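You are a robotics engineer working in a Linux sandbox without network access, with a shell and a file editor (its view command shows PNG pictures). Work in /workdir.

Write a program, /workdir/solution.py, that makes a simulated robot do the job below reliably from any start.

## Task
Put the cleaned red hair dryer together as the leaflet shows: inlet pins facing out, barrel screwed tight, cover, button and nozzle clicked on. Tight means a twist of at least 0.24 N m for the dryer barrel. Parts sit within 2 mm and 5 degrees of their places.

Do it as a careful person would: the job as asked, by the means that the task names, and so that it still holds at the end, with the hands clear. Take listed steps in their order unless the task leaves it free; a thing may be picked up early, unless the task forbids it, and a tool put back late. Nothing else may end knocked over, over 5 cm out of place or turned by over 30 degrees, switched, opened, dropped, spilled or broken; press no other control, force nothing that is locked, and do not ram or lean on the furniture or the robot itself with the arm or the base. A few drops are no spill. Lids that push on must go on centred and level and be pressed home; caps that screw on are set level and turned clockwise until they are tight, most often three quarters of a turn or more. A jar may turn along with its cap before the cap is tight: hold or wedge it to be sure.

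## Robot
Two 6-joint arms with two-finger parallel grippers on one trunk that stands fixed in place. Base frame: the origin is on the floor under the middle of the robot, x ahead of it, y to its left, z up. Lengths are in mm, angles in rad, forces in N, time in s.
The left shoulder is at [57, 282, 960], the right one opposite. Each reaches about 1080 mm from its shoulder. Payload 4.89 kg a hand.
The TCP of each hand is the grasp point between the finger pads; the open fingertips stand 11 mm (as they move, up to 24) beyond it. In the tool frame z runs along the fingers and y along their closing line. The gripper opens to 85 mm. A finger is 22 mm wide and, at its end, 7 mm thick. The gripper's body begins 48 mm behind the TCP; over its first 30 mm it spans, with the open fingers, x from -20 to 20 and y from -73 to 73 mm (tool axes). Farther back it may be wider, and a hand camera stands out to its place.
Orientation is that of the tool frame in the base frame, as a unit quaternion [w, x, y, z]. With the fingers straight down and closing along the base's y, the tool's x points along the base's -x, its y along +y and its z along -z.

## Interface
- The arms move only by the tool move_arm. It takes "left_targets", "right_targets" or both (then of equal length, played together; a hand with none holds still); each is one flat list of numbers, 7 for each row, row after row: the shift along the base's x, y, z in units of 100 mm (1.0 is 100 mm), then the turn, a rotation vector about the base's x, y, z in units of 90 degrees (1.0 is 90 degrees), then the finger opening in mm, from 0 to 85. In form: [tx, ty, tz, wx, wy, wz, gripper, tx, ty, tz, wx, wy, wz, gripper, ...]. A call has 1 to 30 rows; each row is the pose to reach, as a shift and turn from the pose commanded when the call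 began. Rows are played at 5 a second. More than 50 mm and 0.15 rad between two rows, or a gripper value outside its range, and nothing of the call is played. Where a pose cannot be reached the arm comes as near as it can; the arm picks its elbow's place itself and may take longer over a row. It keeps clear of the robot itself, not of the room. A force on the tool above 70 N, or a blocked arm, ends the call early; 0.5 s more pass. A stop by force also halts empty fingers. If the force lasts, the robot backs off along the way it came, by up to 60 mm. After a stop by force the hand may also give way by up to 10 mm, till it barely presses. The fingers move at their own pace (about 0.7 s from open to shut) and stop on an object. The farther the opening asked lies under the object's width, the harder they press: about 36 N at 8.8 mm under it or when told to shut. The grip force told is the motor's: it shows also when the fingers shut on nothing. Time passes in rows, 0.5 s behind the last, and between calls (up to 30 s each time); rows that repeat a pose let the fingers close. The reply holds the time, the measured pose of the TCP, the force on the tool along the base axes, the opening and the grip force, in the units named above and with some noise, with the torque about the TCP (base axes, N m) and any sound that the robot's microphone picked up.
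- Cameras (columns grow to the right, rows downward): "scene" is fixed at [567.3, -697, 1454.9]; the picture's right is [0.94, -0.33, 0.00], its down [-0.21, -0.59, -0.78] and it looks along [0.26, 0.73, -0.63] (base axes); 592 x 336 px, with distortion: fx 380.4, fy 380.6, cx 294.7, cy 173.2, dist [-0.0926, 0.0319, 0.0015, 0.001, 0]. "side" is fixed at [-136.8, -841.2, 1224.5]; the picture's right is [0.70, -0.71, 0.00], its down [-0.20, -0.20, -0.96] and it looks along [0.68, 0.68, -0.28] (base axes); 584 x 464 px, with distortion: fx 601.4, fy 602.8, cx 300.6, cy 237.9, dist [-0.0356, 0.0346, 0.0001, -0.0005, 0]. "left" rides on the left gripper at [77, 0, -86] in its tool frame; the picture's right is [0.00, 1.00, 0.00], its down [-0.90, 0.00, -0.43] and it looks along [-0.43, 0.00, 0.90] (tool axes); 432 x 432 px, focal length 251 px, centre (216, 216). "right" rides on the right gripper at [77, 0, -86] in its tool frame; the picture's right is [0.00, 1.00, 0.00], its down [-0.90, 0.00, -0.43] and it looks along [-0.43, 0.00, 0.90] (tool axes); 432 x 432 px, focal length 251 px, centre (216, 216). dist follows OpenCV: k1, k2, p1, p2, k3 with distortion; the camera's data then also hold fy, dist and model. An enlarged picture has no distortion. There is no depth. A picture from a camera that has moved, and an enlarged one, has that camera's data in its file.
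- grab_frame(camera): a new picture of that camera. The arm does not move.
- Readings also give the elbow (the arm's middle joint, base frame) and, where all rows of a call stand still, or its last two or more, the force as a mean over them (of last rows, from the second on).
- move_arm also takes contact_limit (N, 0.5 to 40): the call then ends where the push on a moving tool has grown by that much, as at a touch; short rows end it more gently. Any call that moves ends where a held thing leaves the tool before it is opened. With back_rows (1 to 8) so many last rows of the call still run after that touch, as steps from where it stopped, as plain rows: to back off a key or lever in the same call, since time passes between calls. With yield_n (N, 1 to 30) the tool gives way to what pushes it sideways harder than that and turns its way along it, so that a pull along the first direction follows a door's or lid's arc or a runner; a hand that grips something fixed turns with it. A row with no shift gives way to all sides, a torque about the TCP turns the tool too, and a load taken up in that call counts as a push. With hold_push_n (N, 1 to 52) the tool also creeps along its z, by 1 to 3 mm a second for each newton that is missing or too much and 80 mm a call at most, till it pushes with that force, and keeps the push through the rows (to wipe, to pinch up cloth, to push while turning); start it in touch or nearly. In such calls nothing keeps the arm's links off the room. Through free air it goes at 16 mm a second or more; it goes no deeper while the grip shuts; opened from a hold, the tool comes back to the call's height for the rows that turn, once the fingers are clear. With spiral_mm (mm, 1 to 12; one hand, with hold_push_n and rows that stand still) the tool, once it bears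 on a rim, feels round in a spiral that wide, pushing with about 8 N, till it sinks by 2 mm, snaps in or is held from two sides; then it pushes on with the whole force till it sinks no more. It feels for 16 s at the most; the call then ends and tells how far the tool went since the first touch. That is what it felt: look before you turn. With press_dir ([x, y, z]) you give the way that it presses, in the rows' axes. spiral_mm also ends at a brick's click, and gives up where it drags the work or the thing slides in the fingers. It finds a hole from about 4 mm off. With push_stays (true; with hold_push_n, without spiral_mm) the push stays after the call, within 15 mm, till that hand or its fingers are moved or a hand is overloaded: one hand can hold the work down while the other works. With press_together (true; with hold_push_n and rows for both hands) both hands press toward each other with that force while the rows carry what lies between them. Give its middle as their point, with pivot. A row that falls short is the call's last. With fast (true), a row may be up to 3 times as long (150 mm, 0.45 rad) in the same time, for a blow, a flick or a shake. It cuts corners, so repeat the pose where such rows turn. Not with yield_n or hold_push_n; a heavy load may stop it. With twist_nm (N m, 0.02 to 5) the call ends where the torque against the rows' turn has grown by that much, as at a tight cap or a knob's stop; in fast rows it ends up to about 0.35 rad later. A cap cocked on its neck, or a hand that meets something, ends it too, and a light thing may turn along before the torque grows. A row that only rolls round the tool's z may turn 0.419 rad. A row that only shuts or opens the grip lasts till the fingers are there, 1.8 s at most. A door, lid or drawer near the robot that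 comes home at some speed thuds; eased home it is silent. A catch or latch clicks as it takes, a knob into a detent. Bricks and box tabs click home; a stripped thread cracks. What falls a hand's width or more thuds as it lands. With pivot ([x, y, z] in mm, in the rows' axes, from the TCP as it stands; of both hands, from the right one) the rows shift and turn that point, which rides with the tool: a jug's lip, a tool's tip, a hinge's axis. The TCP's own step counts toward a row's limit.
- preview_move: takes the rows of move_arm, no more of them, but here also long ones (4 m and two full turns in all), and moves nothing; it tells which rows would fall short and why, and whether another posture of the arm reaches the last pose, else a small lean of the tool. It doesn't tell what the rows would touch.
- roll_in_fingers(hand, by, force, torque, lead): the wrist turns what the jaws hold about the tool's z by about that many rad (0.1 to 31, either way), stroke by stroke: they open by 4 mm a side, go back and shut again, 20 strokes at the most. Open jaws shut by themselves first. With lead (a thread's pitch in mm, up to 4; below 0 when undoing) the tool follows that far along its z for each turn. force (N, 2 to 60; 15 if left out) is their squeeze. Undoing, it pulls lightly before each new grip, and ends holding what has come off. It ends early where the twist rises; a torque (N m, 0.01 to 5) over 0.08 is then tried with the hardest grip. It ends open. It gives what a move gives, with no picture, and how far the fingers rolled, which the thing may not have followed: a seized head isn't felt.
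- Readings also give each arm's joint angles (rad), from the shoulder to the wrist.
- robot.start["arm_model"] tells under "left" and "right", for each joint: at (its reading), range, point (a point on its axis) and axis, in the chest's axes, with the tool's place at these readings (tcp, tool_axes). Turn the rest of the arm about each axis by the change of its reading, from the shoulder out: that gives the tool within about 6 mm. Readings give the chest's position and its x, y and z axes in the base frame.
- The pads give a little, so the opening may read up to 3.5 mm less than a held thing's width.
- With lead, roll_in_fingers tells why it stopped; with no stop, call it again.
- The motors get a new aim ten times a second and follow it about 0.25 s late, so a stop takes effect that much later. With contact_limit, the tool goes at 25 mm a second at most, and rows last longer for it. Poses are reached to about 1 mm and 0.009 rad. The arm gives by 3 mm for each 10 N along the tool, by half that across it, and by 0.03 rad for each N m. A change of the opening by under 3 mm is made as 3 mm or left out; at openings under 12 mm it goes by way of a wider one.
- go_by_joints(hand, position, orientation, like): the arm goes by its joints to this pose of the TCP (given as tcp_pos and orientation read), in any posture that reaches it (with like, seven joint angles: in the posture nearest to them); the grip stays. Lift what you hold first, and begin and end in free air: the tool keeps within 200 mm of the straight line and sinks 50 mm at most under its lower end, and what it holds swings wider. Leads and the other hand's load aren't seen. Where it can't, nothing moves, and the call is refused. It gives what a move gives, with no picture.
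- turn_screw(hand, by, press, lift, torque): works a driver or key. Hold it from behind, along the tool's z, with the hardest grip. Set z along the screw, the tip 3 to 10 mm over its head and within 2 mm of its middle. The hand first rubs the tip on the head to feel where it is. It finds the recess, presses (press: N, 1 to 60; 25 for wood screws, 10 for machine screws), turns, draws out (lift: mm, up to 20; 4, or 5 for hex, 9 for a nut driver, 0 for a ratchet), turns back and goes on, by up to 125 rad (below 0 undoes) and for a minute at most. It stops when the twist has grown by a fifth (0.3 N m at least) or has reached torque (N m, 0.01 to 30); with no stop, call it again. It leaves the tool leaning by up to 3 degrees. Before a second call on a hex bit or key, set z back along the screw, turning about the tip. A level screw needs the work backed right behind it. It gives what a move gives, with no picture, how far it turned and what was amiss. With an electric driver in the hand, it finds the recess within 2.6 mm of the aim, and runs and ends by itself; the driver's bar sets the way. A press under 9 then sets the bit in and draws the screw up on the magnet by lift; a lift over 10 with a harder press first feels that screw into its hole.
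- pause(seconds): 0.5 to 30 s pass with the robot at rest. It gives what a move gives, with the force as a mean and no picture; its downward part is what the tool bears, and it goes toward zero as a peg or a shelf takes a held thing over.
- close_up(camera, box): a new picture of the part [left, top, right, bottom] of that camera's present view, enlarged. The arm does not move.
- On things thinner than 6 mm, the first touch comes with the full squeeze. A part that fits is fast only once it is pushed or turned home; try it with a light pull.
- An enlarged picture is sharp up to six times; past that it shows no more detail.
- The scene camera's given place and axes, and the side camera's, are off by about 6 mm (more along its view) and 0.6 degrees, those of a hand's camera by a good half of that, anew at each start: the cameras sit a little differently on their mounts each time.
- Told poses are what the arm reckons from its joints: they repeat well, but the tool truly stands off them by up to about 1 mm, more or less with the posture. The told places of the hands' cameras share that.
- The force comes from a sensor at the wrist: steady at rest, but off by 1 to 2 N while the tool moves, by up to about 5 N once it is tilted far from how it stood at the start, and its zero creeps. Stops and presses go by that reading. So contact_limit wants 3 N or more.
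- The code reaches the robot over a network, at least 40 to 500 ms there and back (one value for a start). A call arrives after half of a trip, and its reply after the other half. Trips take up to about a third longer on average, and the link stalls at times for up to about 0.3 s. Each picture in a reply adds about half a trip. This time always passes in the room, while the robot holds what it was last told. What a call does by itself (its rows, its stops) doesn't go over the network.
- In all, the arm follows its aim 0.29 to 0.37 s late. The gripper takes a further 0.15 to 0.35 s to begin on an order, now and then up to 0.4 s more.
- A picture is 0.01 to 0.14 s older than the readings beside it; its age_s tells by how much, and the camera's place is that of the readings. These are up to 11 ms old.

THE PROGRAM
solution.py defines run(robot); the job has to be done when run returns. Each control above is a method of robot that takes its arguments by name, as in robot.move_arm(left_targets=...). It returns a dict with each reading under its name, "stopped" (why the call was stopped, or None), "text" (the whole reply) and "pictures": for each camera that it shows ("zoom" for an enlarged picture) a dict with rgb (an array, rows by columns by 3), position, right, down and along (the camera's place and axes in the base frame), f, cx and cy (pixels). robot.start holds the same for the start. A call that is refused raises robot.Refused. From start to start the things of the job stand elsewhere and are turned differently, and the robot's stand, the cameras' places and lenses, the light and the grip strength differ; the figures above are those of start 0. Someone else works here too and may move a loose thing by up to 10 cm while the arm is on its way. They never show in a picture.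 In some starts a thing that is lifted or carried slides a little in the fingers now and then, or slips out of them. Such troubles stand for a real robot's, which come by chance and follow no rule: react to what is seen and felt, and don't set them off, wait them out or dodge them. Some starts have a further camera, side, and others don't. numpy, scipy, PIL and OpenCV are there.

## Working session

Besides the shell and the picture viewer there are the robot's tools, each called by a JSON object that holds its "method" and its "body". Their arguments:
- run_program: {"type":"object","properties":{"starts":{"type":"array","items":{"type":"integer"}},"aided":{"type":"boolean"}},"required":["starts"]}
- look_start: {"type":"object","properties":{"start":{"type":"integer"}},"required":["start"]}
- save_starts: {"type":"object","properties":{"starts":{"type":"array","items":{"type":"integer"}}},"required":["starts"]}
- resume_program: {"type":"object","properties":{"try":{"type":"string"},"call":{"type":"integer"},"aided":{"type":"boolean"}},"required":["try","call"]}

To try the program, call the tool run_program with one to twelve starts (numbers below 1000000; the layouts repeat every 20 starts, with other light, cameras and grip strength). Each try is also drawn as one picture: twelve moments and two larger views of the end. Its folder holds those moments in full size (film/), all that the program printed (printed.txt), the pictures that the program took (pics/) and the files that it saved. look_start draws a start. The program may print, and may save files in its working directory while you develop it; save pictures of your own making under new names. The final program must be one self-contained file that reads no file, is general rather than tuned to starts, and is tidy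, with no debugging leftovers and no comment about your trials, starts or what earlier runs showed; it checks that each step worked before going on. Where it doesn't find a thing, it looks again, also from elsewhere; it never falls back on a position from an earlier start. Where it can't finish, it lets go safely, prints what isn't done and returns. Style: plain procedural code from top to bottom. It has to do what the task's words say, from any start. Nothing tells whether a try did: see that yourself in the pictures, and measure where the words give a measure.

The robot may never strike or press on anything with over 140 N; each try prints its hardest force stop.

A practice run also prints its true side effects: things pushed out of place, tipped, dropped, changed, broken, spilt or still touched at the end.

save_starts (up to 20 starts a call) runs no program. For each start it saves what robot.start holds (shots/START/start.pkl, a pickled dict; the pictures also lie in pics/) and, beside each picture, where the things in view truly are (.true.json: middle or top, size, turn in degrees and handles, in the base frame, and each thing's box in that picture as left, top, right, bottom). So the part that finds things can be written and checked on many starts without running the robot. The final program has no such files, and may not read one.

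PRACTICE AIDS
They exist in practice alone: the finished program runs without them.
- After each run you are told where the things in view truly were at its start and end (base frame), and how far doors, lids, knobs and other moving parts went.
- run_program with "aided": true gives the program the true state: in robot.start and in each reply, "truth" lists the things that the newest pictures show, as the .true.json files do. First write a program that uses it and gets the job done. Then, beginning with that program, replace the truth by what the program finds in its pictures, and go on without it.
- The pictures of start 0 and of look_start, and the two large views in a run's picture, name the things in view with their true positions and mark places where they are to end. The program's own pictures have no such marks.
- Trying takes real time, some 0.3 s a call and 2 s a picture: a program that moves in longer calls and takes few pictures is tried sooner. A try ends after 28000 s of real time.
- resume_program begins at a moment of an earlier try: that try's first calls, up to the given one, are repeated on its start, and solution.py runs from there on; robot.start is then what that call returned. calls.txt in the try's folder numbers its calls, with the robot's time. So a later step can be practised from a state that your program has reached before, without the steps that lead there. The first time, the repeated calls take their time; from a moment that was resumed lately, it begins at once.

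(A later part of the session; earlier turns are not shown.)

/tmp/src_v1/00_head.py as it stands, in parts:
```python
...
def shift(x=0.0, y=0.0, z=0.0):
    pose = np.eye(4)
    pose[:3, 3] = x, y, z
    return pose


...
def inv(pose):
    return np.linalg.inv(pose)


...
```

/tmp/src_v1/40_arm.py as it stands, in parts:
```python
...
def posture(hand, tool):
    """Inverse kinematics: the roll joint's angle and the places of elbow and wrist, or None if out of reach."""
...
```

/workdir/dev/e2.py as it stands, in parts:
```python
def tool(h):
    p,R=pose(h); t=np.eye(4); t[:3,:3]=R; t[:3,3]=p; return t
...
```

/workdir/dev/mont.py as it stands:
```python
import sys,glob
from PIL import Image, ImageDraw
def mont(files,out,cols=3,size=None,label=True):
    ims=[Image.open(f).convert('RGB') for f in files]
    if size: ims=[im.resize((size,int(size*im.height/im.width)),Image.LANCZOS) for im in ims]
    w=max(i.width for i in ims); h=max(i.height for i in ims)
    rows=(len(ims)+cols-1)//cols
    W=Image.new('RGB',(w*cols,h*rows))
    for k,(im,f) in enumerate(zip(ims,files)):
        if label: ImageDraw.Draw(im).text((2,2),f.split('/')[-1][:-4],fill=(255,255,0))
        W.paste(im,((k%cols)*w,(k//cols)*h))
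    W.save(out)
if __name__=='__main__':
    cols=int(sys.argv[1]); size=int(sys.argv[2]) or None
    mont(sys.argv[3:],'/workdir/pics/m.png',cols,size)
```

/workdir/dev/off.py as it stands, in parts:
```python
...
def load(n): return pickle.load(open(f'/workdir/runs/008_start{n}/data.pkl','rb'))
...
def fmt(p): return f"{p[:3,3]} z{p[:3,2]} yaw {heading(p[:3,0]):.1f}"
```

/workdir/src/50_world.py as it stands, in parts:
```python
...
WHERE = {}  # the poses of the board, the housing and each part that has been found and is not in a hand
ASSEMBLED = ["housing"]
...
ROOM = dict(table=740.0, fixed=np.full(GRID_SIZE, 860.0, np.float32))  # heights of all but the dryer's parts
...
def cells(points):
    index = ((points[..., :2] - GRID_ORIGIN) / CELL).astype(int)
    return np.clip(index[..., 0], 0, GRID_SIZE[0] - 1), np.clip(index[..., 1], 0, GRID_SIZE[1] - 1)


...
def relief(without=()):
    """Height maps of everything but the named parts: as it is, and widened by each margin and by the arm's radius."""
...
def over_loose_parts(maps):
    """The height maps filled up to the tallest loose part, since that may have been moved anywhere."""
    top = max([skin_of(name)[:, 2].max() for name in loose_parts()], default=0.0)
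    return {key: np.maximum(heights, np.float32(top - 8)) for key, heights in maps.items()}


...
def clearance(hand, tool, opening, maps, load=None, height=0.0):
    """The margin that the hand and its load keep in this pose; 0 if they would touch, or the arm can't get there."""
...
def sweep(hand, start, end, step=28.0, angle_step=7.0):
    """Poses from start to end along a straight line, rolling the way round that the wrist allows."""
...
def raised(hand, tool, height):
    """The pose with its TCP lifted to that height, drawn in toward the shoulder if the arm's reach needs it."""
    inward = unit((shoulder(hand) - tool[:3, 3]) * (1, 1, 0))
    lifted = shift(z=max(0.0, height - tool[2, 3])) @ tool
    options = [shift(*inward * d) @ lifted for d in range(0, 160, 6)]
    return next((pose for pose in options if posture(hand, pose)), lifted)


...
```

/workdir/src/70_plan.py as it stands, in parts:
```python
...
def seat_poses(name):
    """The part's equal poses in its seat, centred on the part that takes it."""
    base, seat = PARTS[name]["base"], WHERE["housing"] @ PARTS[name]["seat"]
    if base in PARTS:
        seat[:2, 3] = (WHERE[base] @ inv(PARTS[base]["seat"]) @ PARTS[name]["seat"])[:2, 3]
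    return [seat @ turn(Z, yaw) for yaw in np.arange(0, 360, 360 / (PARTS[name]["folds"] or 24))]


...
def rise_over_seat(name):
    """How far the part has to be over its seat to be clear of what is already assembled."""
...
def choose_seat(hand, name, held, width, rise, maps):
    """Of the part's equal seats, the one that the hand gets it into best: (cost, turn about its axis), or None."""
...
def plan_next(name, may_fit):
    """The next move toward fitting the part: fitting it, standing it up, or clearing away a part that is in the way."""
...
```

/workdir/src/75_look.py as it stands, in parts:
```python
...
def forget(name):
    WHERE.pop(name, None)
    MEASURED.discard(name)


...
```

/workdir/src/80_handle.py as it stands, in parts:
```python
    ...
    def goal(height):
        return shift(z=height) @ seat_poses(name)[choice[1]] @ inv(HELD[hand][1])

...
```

{"method": "run_program", "body": {"starts": [151,221,222,223,226,227,233,239]}}

```text
start 151: the program ran to its end; ended at 1248 s after 514 calls; force stops 0; side effects: none; picture: runs/024_start151/film.png
truly, at the start (base frame, mm): lint filter middle [792.0, 270.0, 759.0], turned 136.0 degrees; hair guard middle [811.0, 413.0, 757.0], turned 157.0 degrees; fan wheel middle [979.0, 492.0, 756.0], turned -9.0 degrees; dryer motor middle [905.0, 330.0, 770.0], turned -90.0 degrees; heater coil middle [923.0, 254.0, 785.0], turned 38.0 degrees; heat sleeve middle [920.0, 183.0, 787.0], turned -59.0 degrees; front grille middle [905.0, -12.0, 762.0], turned -90.0 degrees; heat switch middle [667.0, -79.0, 758.0], turned -139.0 degrees; fan switch middle [684.0, -136.0, 758.0], turned 114.0 degrees; cord inlet middle [788.0, -249.0, 754.0], turned -38.0 degrees; dryer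 barrel middle [687.0, 224.0, 777.0], turned 21.0 degrees; dryer nozzle middle [984.0, -148.0, 779.0], turned -98.0 degrees; handle cover middle [778.0, -100.0, 761.0], turned 174.0 degrees; cool button middle [877.0, -163.0, 758.0], turned 87.0 degrees
truly, at the end (base frame, mm): lint filter middle [790.0, 174.0, 763.0], turned 111.0 degrees; hair guard middle [790.0, 174.0, 776.0], turned 152.0 degrees; fan wheel middle [790.0, 174.0, 792.0], turned -20.0 degrees; dryer motor middle [790.0, 174.0, 822.0], turned -73.0 degrees; heater coil middle [790.0, 174.0, 845.0], turned -18.0 degrees; heat sleeve middle [790.0, 175.0, 847.0], turned -63.0 degrees; front grille middle [790.0, 174.0, 906.0], turned -76.0 degrees; heat switch middle [790.0, 95.0, 782.0], turned 90.0 degrees; fan switch middle [791.0, 63.0, 782.0], turned 90.0 degrees; cord inlet middle [791.0, 28.0, 777.0], turned -90.0 degrees; dryer barrel middle [790.0, 175.0, 851.0], turned -5.0 degrees; dryer nozzle middle [790.0, 175.0, 923.0], turned -90.0 degrees; handle cover middle [790.0, 73.0, 792.0], turned -89.0 degrees; cool button middle [790.0, 118.0, 800.0], turned 81.0 degrees
The hair dryer is put together.

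start 221: the program ran to its end; ended at 1436 s after 577 calls; force stops 0; side effects: none; picture: runs/024_start221/film.png
truly, at the start (base frame, mm): lint filter middle [812.0, 268.0, 759.0], turned 89.0 degrees; hair guard middle [767.0, 409.0, 757.0], turned -106.0 degrees; fan wheel middle [967.0, 421.0, 760.0], turned 154.0 degrees; dryer motor middle [905.0, 280.0, 770.0], turned -90.0 degrees; heater coil middle [884.0, 199.0, 785.0], turned 149.0 degrees; heat sleeve middle [909.0, 107.0, 787.0], turned -11.0 degrees; front grille middle [945.0, -69.0, 762.0], turned 158.0 degrees; heat switch middle [857.0, -306.0, 758.0], turned 151.0 degrees; fan switch middle [685.0, -138.0, 758.0], turned 64.0 degrees; cord inlet middle [946.0, -240.0, 765.0], turned -1.0 degrees; dryer barrel middle [913.0, 30.0, 803.0], turned -90.0 degrees; dryer nozzle middle [913.0, -153.0, 785.0], turned -90.0 degrees; handle cover middle [814.0, -139.0, 761.0], turned -77.0 degrees; cool button middle [840.0, -226.0, 758.0], turned -48.0 degrees; dryer housing middle [790.0, 61.0, 781.0], turned -90.0 degrees
truly, at the end (base frame, mm): lint filter middle [790.0, 125.0, 763.0], turned 91.0 degrees; hair guard middle [789.0, 125.0, 776.0], turned -119.0 degrees; fan wheel middle [789.0, 125.0, 792.0], turned 156.0 degrees; dryer motor middle [789.0, 125.0, 822.0], turned -105.0 degrees; heater coil middle [790.0, 125.0, 845.0], turned 150.0 degrees; heat sleeve middle [790.0, 126.0, 847.0], turned 34.0 degrees; front grille middle [790.0, 125.0, 906.0], turned -164.0 degrees; heat switch middle [790.0, 46.0, 782.0], turned -90.0 degrees; fan switch middle [791.0, 13.0, 782.0], turned 90.0 degrees; cord inlet middle [790.0, -22.0, 777.0], turned -90.0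 degrees; dryer barrel middle [790.0, 125.0, 851.0], turned 119.0 degrees; dryer nozzle middle [790.0, 125.0, 923.0], turned 90.0 degrees; handle cover middle [790.0, 23.0, 792.0], turned -90.0 degrees; cool button middle [790.0, 68.0, 800.0], turned -49.0 degrees
the right arm has no clear way
the right arm has no clear way
The hair dryer is put together.

start 222: the program ran to its end; ended at 1016 s after 450 calls; force stops 0; side effects: none; picture: runs/024_start222/film.png
truly, at the start (base frame, mm): lint filter middle [723.0, 174.0, 757.0], turned -115.0 degrees; hair guard middle [810.0, 318.0, 757.0], turned 2.0 degrees; fan wheel middle [873.0, 395.0, 757.0], turned -84.0 degrees; dryer motor middle [909.0, 243.0, 770.0], turned 100.0 degrees; heater coil middle [857.0, 156.0, 785.0], turned -175.0 degrees; heat sleeve middle [881.0, 77.0, 787.0], turned -176.0 degrees; front grille middle [905.0, -112.0, 762.0], turned -90.0 degrees; heat switch middle [760.0, -150.0, 770.0], turned -90.0 degrees; fan switch middle [697.0, -180.0, 758.0], turned -3.0 degrees; cord inlet middle [721.0, -354.0, 753.0], turned 126.0 degrees; dryer barrel middle [913.0, -20.0, 803.0], turned -90.0 degrees; dryer nozzle middle [846.0, -376.0, 773.0], turned 80.0 degrees; handle cover middle [825.0, -220.0, 761.0], turned -90.0 degrees; cool button middle [938.0, -315.0, 758.0], turned 18.0 degrees; dryer housing middle [790.0, 11.0, 781.0], turned -90.0 degrees; yellow t-shirt middle [853.0, -535.0, 775.0], its own corners (two of the hem, then the upper outer ends) [[773.0, -529.0, 742.0], [852.0, -509.0, 741.0], [871.0, -633.0, 741.0], [793.0, -461.0, 743.0]], the middle of its top edge [946.0, -587.0, 742.0], 18% lying open
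truly, at the end (base frame, mm): lint filter middle [790.0, 75.0, 763.0], turned -120.0 degrees; hair guard middle [789.0, 75.0, 776.0], turned -6.0 degrees; fan wheel middle [789.0, 76.0, 792.0], turned 172.0 degrees; dryer motor middle [789.0, 76.0, 822.0], turned 100.0 degrees; heater coil middle [789.0, 76.0, 845.0], turned -148.0 degrees; heat sleeve middle [789.0, 76.0, 847.0], turned -169.0 degrees; front grille middle [790.0, 75.0, 906.0], turned -88.0 degrees; heat switch middle [790.0, -4.0, 782.0], turned -89.0 degrees; fan switch middle [790.0, -36.0, 782.0], turned 91.0 degrees; cord inlet middle [790.0, -71.0, 777.0], turned -90.0 degrees; dryer barrel middle [789.0, 75.0, 851.0], turned 132.0 degrees; dryer nozzle middle [789.0, 75.0, 923.0], turned 90.0 degrees; handle cover middle [790.0, -27.0, 792.0], turned -90.0 degrees; cool button middle [790.0, 18.0, 800.0], turned 30.0 degrees
The hair dryer is put together.

start 223: the program ran to its end; ended at 1149 s after 461 calls; force stops 0; side effects: none; picture: runs/024_start223/film.png
truly, at the start (base frame, mm): lint filter middle [749.0, 198.0, 759.0], turned -93.0 degrees; hair guard middle [786.0, 370.0, 757.0], turned 105.0 degrees; fan wheel middle [881.0, 365.0, 762.0], turned 5.0 degrees; dryer motor middle [883.0, 227.0, 770.0], turned 89.0 degrees; heater coil middle [843.0, 152.0, 785.0], turned 71.0 degrees; heat sleeve middle [902.0, 96.0, 787.0], turned -90.0 degrees; front grille middle [905.0, -112.0, 762.0], turned -90.0 degrees; heat switch middle [888.0, -174.0, 770.0], turned 160.0 degrees; fan switch middle [812.0, -204.0, 770.0], turned -76.0 degrees; cord inlet middle [811.0, -351.0, 753.0], turned -76.0 degrees; dryer barrel middle [913.0, -20.0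, 803.0], turned -90.0 degrees; dryer nozzle middle [1035.0, -282.0, 762.0], turned -78.0 degrees; handle cover middle [681.0, -241.0, 749.0], turned -112.0 degrees; cool button middle [868.0, -278.0, 758.0], turned 138.0 degrees; dryer housing middle [790.0, 11.0, 781.0], turned -90.0 degrees; dryer board middle [845.0, 25.0, 759.0], turned -90.0 degrees
truly, at the end (base frame, mm): lint filter middle [790.0, 75.0, 763.0], turned -90.0 degrees; hair guard middle [790.0, 75.0, 776.0], turned 105.0 degrees; fan wheel middle [790.0, 75.0, 792.0], turned 1.0 degrees; dryer motor middle [790.0, 75.0, 822.0], turned 92.0 degrees; heater coil middle [789.0, 74.0, 845.0], turned 72.0 degrees; heat sleeve middle [789.0, 75.0, 847.0], turned -90.0 degrees; front grille middle [789.0, 75.0, 906.0], turned -89.0 degrees; heat switch middle [790.0, -5.0, 782.0], turned -90.0 degrees; fan switch middle [790.0, -36.0, 782.0], turned 90.0 degrees; cord inlet middle [791.0, -72.0, 777.0], turned -90.0 degrees; dryer barrel middle [790.0, 75.0, 851.0], turned 121.0 degrees; dryer nozzle middle [790.0, 75.0, 923.0], turned -89.0 degrees; handle cover middle [790.0, -27.0, 792.0], turned -90.0 degrees; cool button middle [790.0, 18.0, 800.0], turned 144.0 degrees
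The hair dryer is put together.

start 226: the program ran to its end; ended at 1380 s after 626 calls; force stops 0; side effects: none; picture: runs/024_start226/film.png
truly, at the start (base frame, mm): lint filter middle [743.0, 197.0, 759.0], turned 0.0 degrees; hair guard middle [773.0, 320.0, 757.0], turned -150.0 degrees; fan wheel middle [965.0, 388.0, 758.0], turned -142.0 degrees; dryer motor middle [905.0, 230.0, 770.0], turned -90.0 degrees; heater coil middle [955.0, 133.0, 785.0], turned -170.0 degrees; heat sleeve middle [913.0, 72.0, 787.0], turned -90.0 degrees; front grille middle [905.0, -112.0, 762.0], turned -90.0 degrees; heat switch middle [735.0, -171.0, 770.0], turned -117.0 degrees; fan switch middle [987.0, -308.0, 752.0], turned 128.0 degrees; cord inlet middle [688.0, -307.0, 753.0], turned -9.0 degrees; dryer barrel middle [913.0, -20.0, 803.0], turned -90.0 degrees; dryer nozzle middle [809.0, -371.0, 773.0], turned -120.0 degrees; handle cover middle [825.0, -220.0, 761.0], turned -90.0 degrees; cool button middle [915.0, -240.0, 758.0], turned -72.0 degrees; dryer housing middle [790.0, 11.0, 781.0], turned -90.0 degrees; dryer board middle [845.0, 25.0, 759.0], turned -90.0 degrees
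truly, at the end (base frame, mm): lint filter middle [790.0, 75.0, 763.0], turned 0.0 degrees; hair guard middle [790.0, 75.0, 776.0], turned -159.0 degrees; fan wheel middle [790.0, 75.0, 792.0], turned 147.0 degrees; dryer motor middle [789.0, 75.0, 822.0], turned -90.0 degrees; heater coil middle [789.0, 75.0, 845.0], turned -123.0 degrees; heat sleeve middle [789.0, 76.0, 847.0], turned -55.0 degrees; front grille middle [789.0, 75.0, 906.0], turned -89.0 degrees; heat switch middle [791.0, -5.0, 782.0], turned -90.0 degrees; fan switch middle [791.0, -36.0, 782.0], turned 90.0 degrees; cord inlet middle [791.0, -71.0, 777.0], turned -90.0 degrees; dryer barrel middle [790.0, 75.0, 851.0], turned 125.0 degrees; dryer nozzle middle [790.0, 75.0, 923.0], turned -89.0 degrees; handle cover middle [790.0, -27.0, 792.0], turned -90.0 degrees; cool button middle [791.0, 18.0, 800.0], turned -58.0 degrees
the right arm was stopped: stopped in row 10 (right hand): the held thing left the tool; the commanded pose is
the left arm was stopped: stopped in row 11 (left hand): the held thing left the tool; the commanded pose is n
The hair dryer is put together.

start 227: the program ran to its end; ended at 1513 s after 787 calls; force stops 0; side effects: none; picture: runs/024_start227/film.png
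truly, at the start (base frame, mm): lint filter middle [696.0, 181.0, 747.0], turned -76.0 degrees; hair guard middle [801.0, 315.0, 757.0], turned 28.0 degrees; fan wheel middle [897.0, 424.0, 750.0], turned 100.0 degrees; dryer motor middle [929.0, 251.0, 770.0], turned 17.0 degrees; heater coil middle [945.0, 140.0, 785.0], turned -173.0 degrees; heat sleeve middle [913.0, 72.0, 787.0], turned -90.0 degrees; front grille middle [899.0, -103.0, 762.0], turned -36.0 degrees; heat switch middle [705.0, -199.0, 758.0], turned 64.0 degrees; fan switch middle [908.0, -348.0, 758.0], turned -52.0 degrees; cord inlet middle [667.0, -260.0, 753.0], turned 174.0 degrees; dryer barrel middle [907.0, -5.0, 784.0], turned 177.0 degrees; dryer nozzle middle [980.0, -318.0, 779.0], turned 81.0 degrees; handle cover middle [825.0, -220.0, 761.0], turned -90.0 degrees; cool button middle [797.0, -370.0, 747.0], turned -15.0 degrees; dryer housing middle [790.0, 11.0, 781.0], turned -90.0 degrees
truly, at the end (base frame, mm): lint filter middle [791.0, 75.0, 763.0], turned -74.0 degrees; hair guard middle [791.0, 74.0, 776.0], turned 24.0 degrees; fan wheel middle [791.0, 75.0, 792.0], turned 54.0 degrees; dryer motor middle [790.0, 75.0, 822.0], turned 18.0 degrees; heater coil middle [790.0, 75.0, 845.0], turned -119.0 degrees; heat sleeve middle [790.0, 74.0, 847.0], turned -73.0 degrees; front grille middle [791.0, 75.0, 906.0], turned -36.0 degrees; heat switch middle [791.0, -5.0, 782.0], turned 90.0 degrees; fan switch middle [791.0, -37.0, 782.0], turned 90.0 degrees; cord inlet middle [791.0, -72.0, 777.0], turned -90.0 degrees; dryer barrel middle [791.0, 75.0, 851.0], turned -21.0 degrees; dryer nozzle middle [791.0, 75.0, 923.0], turned 90.0 degrees; handle cover middle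 [791.0, -27.0, 792.0], turned -90.0 degrees; cool button middle [790.0, 18.0, 800.0], turned -30.0 degrees
the fingers did not close on the cool button
there is no free spot for the cool button
there is no free spot for the cool button
the left arm has no clear way
the left arm has no clear way
the left arm has no clear way
the left arm has no clear way
the left arm has no clear way
the left arm has no clear way
the left arm has no clear way
the left arm has no clear way
the left arm has no clear way
The hair dryer is put together.

start 233: the program ran to its end; ended at 1253 s after 577 calls; force stops 0; side effects: none; picture: runs/024_start233/film.png
truly, at the start (base frame, mm): lint filter middle [723.0, 181.0, 757.0], turned 24.0 degrees; hair guard middle [779.0, 276.0, 757.0], turned 161.0 degrees; fan wheel middle [940.0, 355.0, 762.0], turned 159.0 degrees; dryer motor middle [905.0, 220.0, 770.0], turned 4.0 degrees; heater coil middle [869.0, 139.0, 785.0], turned -56.0 degrees; heat sleeve middle [913.0, 72.0, 787.0], turned -90.0 degrees; front grille middle [905.0, -112.0, 762.0], turned -90.0 degrees; heat switch middle [813.0, -189.0, 770.0], turned -97.0 degrees; fan switch middle [988.0, -249.0, 758.0], turned 152.0 degrees; cord inlet middle [906.0, -322.0, 765.0], turned 180.0 degrees; dryer barrel middle [913.0, -20.0, 803.0], turned -90.0 degrees; dryer nozzle middle [988.0, -332.0, 773.0], turned -129.0 degrees; handle cover middle [778.0, -373.0, 755.0], turned 137.0 degrees; cool button middle [766.0, -243.0, 758.0], turned 5.0 degrees; dryer housing middle [790.0, 11.0, 781.0], turned -90.0 degrees; dryer board middle [845.0, 25.0, 759.0], turned -90.0 degrees
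truly, at the end (base frame, mm): lint filter middle [790.0, 75.0, 763.0], turned 17.0 degrees; hair guard middle [789.0, 75.0, 776.0], turned 155.0 degrees; fan wheel middle [790.0, 75.0, 792.0], turned 155.0 degrees; dryer motor middle [790.0, 76.0, 822.0], turned -7.0 degrees; heater coil middle [789.0, 76.0, 845.0], turned -64.0 degrees; heat sleeve middle [790.0, 76.0, 847.0], turned -65.0 degrees; front grille middle [790.0, 75.0, 906.0], turned -85.0 degrees; heat switch middle [790.0, -4.0, 782.0], turned -90.0 degrees; fan switch middle [790.0, -36.0, 782.0], turned -89.0 degrees; cord inlet middle [791.0, -71.0, 777.0], turned -90.0 degrees; dryer barrel middle [790.0, 75.0, 851.0], turned 117.0 degrees; dryer nozzle middle [790.0, 75.0, 923.0], turned 91.0 degrees; handle cover middle [790.0, -27.0, 792.0], turned -90.0 degrees; cool button middle [790.0, 18.0, 800.0], turned 7.0 degrees
the fan switch is no longer under the fingers
the left arm was stopped: stopped in row 8 (left hand): the held thing left the tool; the commanded pose is no
The hair dryer is put together.

start 239: the program ran to its end; ended at 800 s after 421 calls; force stops 0; side effects: none; picture: runs/024_start239/film.png
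truly, at the start (base frame, mm): lint filter middle [716.0, 261.0, 755.0], turned 135.0 degrees; hair guard middle [834.0, 343.0, 757.0], turned 36.0 degrees; fan wheel middle [988.0, 404.0, 756.0], turned -88.0 degrees; dryer motor middle [938.0, 286.0, 770.0], turned 26.0 degrees; heater coil middle [913.0, 195.0, 785.0], turned -90.0 degrees; heat sleeve middle [698.0, -28.0, 775.0], turned 94.0 degrees; front grille middle [905.0, -62.0, 762.0], turned -90.0 degrees; heat switch middle [706.0, -92.0, 758.0], turned -23.0 degrees; fan switch middle [999.0, -222.0, 752.0], turned 10.0 degrees; cord inlet middle [748.0, -305.0, 753.0], turned 26.0 degrees; dryer barrel middle [652.0, 57.0, 772.0], turned -179.0 degrees; dryer nozzle middle [682.0, -167.0, 773.0], turned 129.0 degrees; handle cover middle [825.0, -170.0, 761.0], turned -90.0 degrees; cool button middle [804.0, -311.0, 746.0], turned 24.0 degrees; dryer housing middle [790.0, 61.0, 781.0], turned -90.0 degrees; dryer board middle [845.0, 75.0, 759.0], turned -90.0 degrees
truly, at the end (base frame, mm): lint filter middle [791.0, 125.0, 763.0], turned 135.0 degrees; hair guard middle [790.0, 125.0, 776.0], turned 23.0 degrees; fan wheel middle [791.0, 125.0, 792.0], turned -86.0 degrees; dryer motor middle [790.0, 125.0, 822.0], turned 27.0 degrees; heater coil middle [790.0, 125.0, 845.0], turned -91.0 degrees; heat sleeve middle [855.0, 472.0, 775.0], turned 147.0 degrees; front grille middle [905.0, -62.0, 762.0], turned -90.0 degrees; heat switch middle [791.0, 45.0, 782.0], turned -90.0 degrees; fan switch middle [791.0, 14.0, 782.0], turned 90.0 degrees; cord inlet middle [790.0, -21.0, 777.0], turned -90.0 degrees; dryer barrel middle [652.0, 57.0, 772.0], turned -179.0 degrees; dryer nozzle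 middle [695.0, 456.0, 773.0], turned -159.0 degrees; handle cover middle [790.0, 23.0, 792.0], turned -90.0 degrees; cool button middle [790.0, 68.0, 800.0], turned 84.0 degrees; dryer leaflet middle [1129.0, 158.0, 873.0], turned -90.0 degrees; dryer housing middle [790.0, 62.0, 781.0], turned -90.0 degrees
the right arm was stopped: stopped in row 12 (right hand): the held thing left the tool; the commanded pose is
the left arm has no clear way
the left arm has no clear way
the left arm has no clear way
the left arm has no clear way
the left arm has no clear way
the left arm has no clear way
the left arm has no clear way
the left arm has no clear way
the left arm has no clear way
the left arm has no clear way
the left arm has no clear way
the left arm has no clear way
the left arm has no clear way
the left arm has no clear way
the left arm has no clear way
Not done: heat sleeve, dryer barrel, front grille, dryer nozzle
```

```bash
cd /workdir; grep -n -m1 -B16 -A8 "no clear way" runs/024_start239/log.txt | cut -c1-150; echo; grep -n -m1 -B8 -A3 "no clear way" runs/024_start221/log.txt | cut -c1-150
```

```text
162-380   720  touch 0 excess 0.05
163-380   720 == heater coil
164-384   727  pose heater coil [913.3 195.7 751.6] z[ 0. -0.  1.] y30.0 0.66
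165-384   727  take heater coil left w 38 open 52 tool [913.3 195.7 798.6] z[-0.  0. -1.] y170.0 rest None cost 0.2
166-386   732   take sees [913.1 195.7 751.5] z[ 0. -0.  1.] y30.0 0.71
167-388   736   feel 4.0 short 0.2  F [ 0.   0.8 -0.5]
168-392   742  held [-0.2  0.4 48.1] z[-0.02 -0.01 -1.  ] y139.7 moved [-0.1  0.4  0.6] 1.2 sure 0.53 w 37.2
169-393   742  measure_base sees [790.7 125.9 805. ] z[ 0. -0.  1.] y-0.3 0.69
170-395   750  feel 4.0 short 2.3 [-0.43  0.31 59.27] F [0.1 0.6 0.2]
171-400   758   feel 4.0 short 4.5  F [-0.1  0.5  0.5]
172-401   759  touch 0 excess -0.55
173-401   759 == heat sleeve
174-405   769  pose heat sleeve [855.4 473.  739.5] z[-0. -0.  1.] y42.0 0.72
175-405   769  take heat sleeve left w 43.6 open 57.6 tool [855.4 473.  805.8] z[ 0.  0. -1.] y-168.0 rest None cost 0.1
176-407   773   take sees [855.  473.1 739.5] z[0. 0. 1.] y39.1 0.73
177-409   777   feel 4.0 short 0.0  F [-0.2  1.  -0.6]
178:the left arm has no clear way
179-411   781 empty left True 43.6
180-412   783  stand down
181-413   783   held [-0.1  0.1 65.9] z[ 0.01 -0.   -1.  ] y150.1 moved [-0.2  0.1 -0.5] 0.0 sure 0.68 w 43.6
182-the left arm has no clear way
183-413   783  stand down
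184-414   783   held [-0.1  0.1 65.9] z[ 0.01 -0.   -1.  ] y150.3 moved [ 0. -0.  0.] 0.0 sure 0.69 w 43.6
185-the left arm has no clear way
186-418   793 survey 1

63-122   314  held [ 1.1  0.1 42. ] z[-0. -0. -1.] y179.9 moved [ 0.5  0.1 -1.7] 0.2 sure 0.62 w 28.0
64-123   314  measure_base sees [790.4 124.5 751.7] z[-0.  0.  1.] y-90.2 0.49
65-125   321  feel 4.0 short 4.1 [112.31   0.66  13.13] F [-0.7 -0.3  0.8]
66-130   331   feel 4.0 short 5.0  F [-0.5 -0.6  1.1]
67-131   333  touch 0 excess 0.02
68-131   333 == heat switch
69-135   345  pose heat switch [ 857.2 -306.6  739.1] z[0. 0. 1.] y150.9 0.68
70-135   345  take heat switch right w 28 open 42 tool [ 857.2 -306.6  782.1] z[-0. -0. -1.] y150.9 rest None cost 1.1
71:the right arm has no clear way
72-135   345 empty right False 85.3
73-137   351 survey 1
74-169   389 == heat switch
```

```bash
cd /workdir; grep -n "==\|take c\|take d\|^[a-z]\|survey\|pose cool\|search" runs/024_start227/log.txt | sed -n '24,100p' | cut -c1-140
```

```text
70:156   293  pose cool button [ 796.  -377.3  746.8] z[ 0.28  0.96 -0.02] y-168.4 0.73
73:156   293  take cool button right w 14 open 28 tool [ 804.  -351.9  762.2] z[-0.24 -0.74 -0.63] y-104.3 rest 0 cost 4.3
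76:the fingers did not close on the cool button
78:165   317 survey 1
79:197   340 search fan wheel [892.7 420.9 741.7] z[0.01 0.01 1.  ] y47.9 0.64
80:197   340 search cool button [ 791.9 -381.6  746.6] z[0.57 0.81 0.12] y54.1 0.46
81:197   340 == cool button
82:201   358  pose cool button [ 795.4 -377.   742.4] z[0. 0. 1.] y0.3 0.53
84:201   358  take cool button right w 14 open 28 tool [ 793.2 -374.4  769.7] z[ 0.11 -0.13 -0.98] y130.3 rest 0 cost 0.3
89:there is no free spot for the cool button
93:there is no free spot for the cool button
98:218   397 survey 2
99:250   422 == cool button
100:254   437  pose cool button [683.1 -24.7 746.7] z[-0.51  0.86  0.04] y64.6 0.6
102:257   448  pose cool button [683.1 -24.6 746.7] z[-0.51  0.86  0.05] y104.8 0.68
105:257   448  take cool button left w 14 open 28 tool [671.6  -5.6 766.7] z[ 0.31 -0.51 -0.8 ] y119.7 rest 0 cost 4.0
112:272   490 == cool button
113:277   506  pose cool button [682.5 -23.9 740. ] z[ 0. -0.  1.] y-1.6 0.64
115:277   506  take cool button left w 14 open 28 tool [682.5 -23.9 767.6] z[-0.  0. -1.] y158.4 rest None cost 0.1
128:305   557 == lint filter
142:333   608 == hair guard
152:355   653 == fan wheel
159:the left arm has no clear way
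163:the left arm has no clear way
166:the left arm has no clear way
167:374   695 survey 1
168:405   715 == fan wheel
175:the left arm has no clear way
179:the left arm has no clear way
182:the left arm has no clear way
183:425   764 survey 2
184:456   786 == fan wheel
191:the left arm has no clear way
195:the left arm has no clear way
198:the left arm has no clear way
199:476   834 survey 3
200:507   855 == fan wheel
209:526   905 == fan wheel
219:548   946 == dryer motor
221:552   953  take dryer motor left w 28.2 open 42.2 tool [928.8 250.2 790. ] z[-0. -0. -1.] y178.8 rest None cost 0.3
229:570   986 == heater coil
238:588  1024 == heater coil
248:610  1066 == heat sleeve
258:633  1122 == heat sleeve
268:654  1162 == dryer barrel
270:659  1177  take dryer barrel left w 54 open 68 tool [884.5  -3.  787.1] z[ 0.47  0.08 -0.88] y174.5 rest 0 cost 4.2
277:675  1224 == dryer barrel
279:679  1235  take dryer barrel left w 54 open 68 tool [846.8 209.8 835.1] z[ 0.  0. -1.] y178.6 rest None cost 0.1
294:705  1350 == front grille
309:737  1406 == dryer nozzle
311:741  1416  take dryer nozzle right w 66 open 80 tool [ 986.1 -321.6  806.8] z[ 0.27 -0.   -0.96] y170.0 rest 0 cost 1.5
318:754  1449 == dryer nozzle
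320:759  1461  take dryer nozzle left w 56.4 open 70.4 tool [680.8 145.3 771.1] z[-0. -0. -1.] y120.3 rest None cost 0.5
```

```bash
cd /workdir; cat >> dev/off.py <<'E'
def ck(run,call):
    import gzip
    for k,v in pickle.load(gzip.open(f'/workdir/runs/{run}/ck{call}.pkl.gz','rb')).items():
        globals()[k].clear(); (globals()[k].extend if isinstance(v,list) else globals()[k].update)(v)
def why(hand,start,goal,opening,maps,load=None):
    high=over_loose_parts(maps); lowest=min(start[2,3],goal[2,3])
    for height in [lowest] + [h for h in ROOM["table"] + np.arange(90, 400, 20) if h > lowest]:
        up, over = raised(hand, start, height), raised(hand, goal, height)
        def code(p,m,h):
            a=posture(hand,p)
            if a is None: return 'X'
            if np.any(a["joints"][:, 2] - 62 < m["arm"][cells(a["joints"])]): return 'A'
            return str(min(9,clearance(hand,p,opening,m,load,h)))
        print(round(height),''.join(code(p,maps,0) for p in sweep(hand,start,up,12)),'|',''.join(code(p,high,16) for p in [up]+sweep(hand,up,over)),'|',''.join(code(p,maps,0) for p in sweep(hand,over,goal,12)))
E
cat > /tmp/t.py <<'E'
exec(open('/workdir/dev/off.py').read())
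ck('024_start239',401)
name='heat sleeve'; p=plan_next(name,True); tool=WHERE[name]@p['approach']; print(fmt(tool),posture('left',tool)); held=inv(p['grasp']['pose']); forget(name)
start=raised('left',tool,tool[2,3]+22); ch=choose_seat('left',name,held,43.6,rise_over_seat(name),relief(ASSEMBLED)); goal=shift(z=rise_over_seat(name)+20)@seat_poses(name)[ch[1]]@inv(held)@shift(x=-40)
print(fmt(goal)); why('left',start,goal,43.6,relief(),(name,held))
print({n:WHERE[n][:3,3].round() for n in WHERE})
ck('024_start221',131); name='heat switch'; p=plan_next(name,True); tool=WHERE[name]@p['approach']; print(fmt(tool),posture('right',tool)['roll'],posture('right',tool)['span'])
R=[r for r in pickle.load(open('/workdir/runs/024_start221/record.pkl','rb')) if r['call']==135][0]; print(R['hand'],fmt(R['tool']))
why('right',R['tool'],tool@shift(z=-40),85,relief())
E
python3 /tmp/t.py; grep -n -B3 -A30 "left the tool" runs/024_start239/log.txt | grep -v "sign\|held\|feel" | cut -c1-150
```

```text
[852.83 472.57 802.12] z[ 0.17  0.03 -0.98] yaw -170.1 {'roll': np.float64(-3.780879364573754), 'span': np.float64(645.32848117401), 'joints': array([[ 811.34,  466.  , 1040.45],
       [ 715.67,  442.57, 1023.15],
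       [ 683.81,  572.73, 1023.15],
       [ 589.16,  549.56, 1088.99],
       [ 478.74,  522.52, 1165.8 ],
       [ 368.32,  495.49, 1242.61]])}
[827.93 125.79 966.92] z[ 0.17 -0.   -0.98] yaw 179.8
824 9 | 000000999999999 | 9
829 9 | 000000999999999 | 9
849 999 | 000099999999999 | 9
869 9999 | 00999999999999 | 9
889 999999 | 99999999999999 | 9
909 99999999 | 99999999999999 | 9
929 999999999 | 99999999999999 | 9
949 99999999999 | 99999999999999 | 9
969 9999999999999 | 99999999999999 | 9
989 99999999999999 | 99999999999999 | 99
1009 9999999999999999 | 99999999999999 | 9999
1029 999999999999999999 | 99999999999999 | 999999
1049 9999999999999999999 | 99999999999999 | 9999999
1069 999999999999999999999 | 99999999999999 | 999999999
1089 99999999999999999999999 | 99999999999999 | 99999999999
1109 999999999999999999999999 | 99999999999999 | 999999999999
1129 99999999999999999999999999 | 99999999999999 | 99999999999999
{'housing': array([791., 125., 752.]), 'board': array([790., 126., 751.]), 'sheet': array([1033.,  158.,  745.]), 'dryer barrel': array([659.,   8., 775.]), 'front grille': array([906., -61., 751.]), 'cord inlet': array([790., -21., 764.]), 'fan switch': array([790.,  14., 764.]), 'dryer nozzle': array([695., 457., 741.]), 'heat switch': array([790.,  45., 764.]), 'handle cover': array([790.,  23., 782.]), 'cool button': array([790.,  69., 794.]), 'lint filter': array([791., 125., 756.]), 'hair guard': array([791., 125., 771.]), 'fan wheel': array([791., 125., 782.]), 'dryer motor': array([791., 126., 805.]), 'heater coil': array([791., 126., 812.])}
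[ 857.29 -306.06  783.03] z[ 0.02  0.   -1.  ] yaw 151.2 -27.316797556164538 692.355598991958
right [ 863.6 -291.9  886.3] z[-0.2  -0.54 -0.82] yaw 70.0
823 9 | 9900000000000000 | 0
829 9 | 9900000000000000 | 0
849 9 | 9990000000000000 | 220
869 9 | 9999000000000000 | 2220
889 9 | 9999999999999999 | 992220
909 99 | 9999999999999999 | 99992220
929 9999 | 9999999999999999 | 999992220
949 999999 | 9999999999999999 | 99999992220
969 9999999 | 9999999999999999 | 9999999992220
989 999999999 | 9999999999999999 | 99999999992220
1009 99999999999 | 9999999999999999 | 9999999999992220
1029 9999999999999 | 9999999999999999 | 999999999999992220
1049 999999999999999 | 9999999999999999 | 9999999999999992220
1069 9999999999999999 | 9999999999999999 | 999999999999999992220
1089 999999999999999999 | 9999999999999999 | 99999999999999999992220
1109 99999999999999999999 | 9999999999999999 | 999999999999999999992220
1129 9999999999999999999999 | 9999999999999999 | 99999999999999999999992220
39- 89   156  stand down
43- 91   159 empty right True 16.8
44- 93   162 survey 1
45-125   185 search fan switch [ 893.1 -160.   750.4] z[-0.01 -0.    1.  ] y131.1 0.51
46-125   185 == fan switch
47-129   199  pose fan switch [ 893.6 -160.2  751.5] z[0. 0. 1.] y130.9 0.77
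48-129   199  take fan switch right w 28 open 42 tool [ 893.6 -160.2  794.5] z[-0. -0. -1.] y130.9 rest None cost 0.5
49-131   206   take sees [ 893.6 -160.2  751.6] z[ 0. -0.  1.] y130.8 0.77
52-139   221  measure_base sees [790.1 124.6 751.7] z[-0. -0.  1.] y-90.0 0.55
55-147   236  touch 0 excess 0.28
56-147   236 == heat switch
57-151   243  pose heat sleeve [697.9 -28.4 739.7] z[-0. -0.  1.] y-4.7 0.65
58-155   250  pose heat switch [706.1 -92.3 739.7] z[0. 0. 1.] y157.4 0.76
59-159   262  pose dryer nozzle [ 681.9 -167.2  739.6] z[ 0. -0.  1.] y128.9 0.75
60-159   262  take dryer nozzle left w 56.4 open 70.4 tool [ 681.9 -167.2  771.5] z[-0.  0. -1.] y128.9 rest 0 cost 0.1
61-163   274   take sees [ 682.5 -166.9  739. ] z[ 0. -0.  1.] y128.8 0.7
63-167   282  stand down
67-174   301 == heat switch
68-179   313  pose heat switch [705.9 -92.2 739.4] z[ 0. -0.  1.] y157.5 0.75
69-183   322  pose heat sleeve [697.9 -28.1 739.7] z[0. 0. 1.] y-9.8 0.67
70-183   322  take heat sleeve left w 43.6 open 57.6 tool [697.9 -28.1 802. ] z[-0. -0. -1.] y150.2 rest 0 cost 0.0
71-186   332   take sees [698.1 -27.6 739.5] z[ 0. -0.  1.] y-11.6 0.68
```

```bash
cd /workdir; sed -n '66,98p' runs/024_start227/log.txt | cut -c1-150; cd runs/024_start227; ls o1[56]* o20* o21*; python3 ../../dev/mont.py 4 360 $(ls o15[4-9]* o16* o20* o21[0-2]* | head -8)
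```

```text
149   273  touch 0 excess -0.29
149   273 == cool button
154   288  pose cool button [ 796.  -377.2  746.9] z[ 0.28  0.96 -0.03] y-155.4 0.68
154   288  sign [ 0.28  0.96 -0.03] 0.034
156   293  pose cool button [ 796.  -377.3  746.8] z[ 0.28  0.96 -0.02] y-168.4 0.73
156   293  sign [-0.28 -0.96  0.02] 0.079
156   293  sign [ 0.28  0.96 -0.02] 0.034
156   293  take cool button right w 14 open 28 tool [ 804.  -351.9  762.2] z[-0.24 -0.74 -0.63] y-104.3 rest 0 cost 4.3
159   304   take sees [ 795.9 -377.4  747. ] z[ 0.28  0.96 -0.02] y-168.8 0.55
161   308   feel 4.0 short 3.0  F [ 3.2  0.  -1. ]
the fingers did not close on the cool button
163   312 empty right False 28.0
165   317 survey 1
197   340 search fan wheel [892.7 420.9 741.7] z[0.01 0.01 1.  ] y47.9 0.64
197   340 search cool button [ 791.9 -381.6  746.6] z[0.57 0.81 0.12] y54.1 0.46
197   340 == cool button
201   358  pose cool button [ 795.4 -377.   742.4] z[0. 0. 1.] y0.3 0.53
201   358  sign [0. 0. 1.] 0.039
201   358  take cool button right w 14 open 28 tool [ 793.2 -374.4  769.7] z[ 0.11 -0.13 -0.98] y130.3 rest 0 cost 0.3
204   370   take sees [ 795.  -377.2  741.3] z[0. 0. 1.] y-0.1 0.42
206   373   feel 4.0 short 0.1  F [ 1.1 -0.3 -0.3]
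208   377  stand down
209   377   held [ 3.5  0.2 26.2] z[-0.71  0.   -0.7 ] y120.2 moved [ 2.6  0.2 -1.6] 35.2 sure 0.36 w 12.0
there is no free spot for the cool button
209   377 empty right True 12.0
210   379  stand down
211   379   held [ 4.7 -1.3 27.3] z[-0.85 -0.01 -0.52] y113.8 moved [ 1.2 -1.5  1.1] 13.4 sure 0.39 w 12.0
there is no free spot for the cool button
211   379  stand down
212   379   held [ 2.1 -1.8 31.6] z[-0.85 -0.01 -0.52] y114.0 moved [-2.6 -0.5  4.3] 0.1 sure 0.46 w 12.0
215   389   held [ 5.1 -0.1 26.6] z[-0.85 -0.   -0.52] y113.8 moved [ 3.   1.6 -5. ] 0.3 sure 0.49 w 12.0
216   393   feel 4.0 short 1.2 [  95.27 -115.23  -11.61] F [ 1.1 -0.5  0.4]
218   397 survey 2
o152_look_cool_button.jpg
o154_look_cool_button.jpg
o156_look_cool_button.jpg
o159_pre.jpg
o201_look_cool_button.jpg
o204_pre.jpg
o209_held_cool_button.jpg
o211_held_cool_button.jpg
o212_held_cool_button.jpg
o215_held_cool_button.jpgls: cannot access 'o16*': No such file or directory
```

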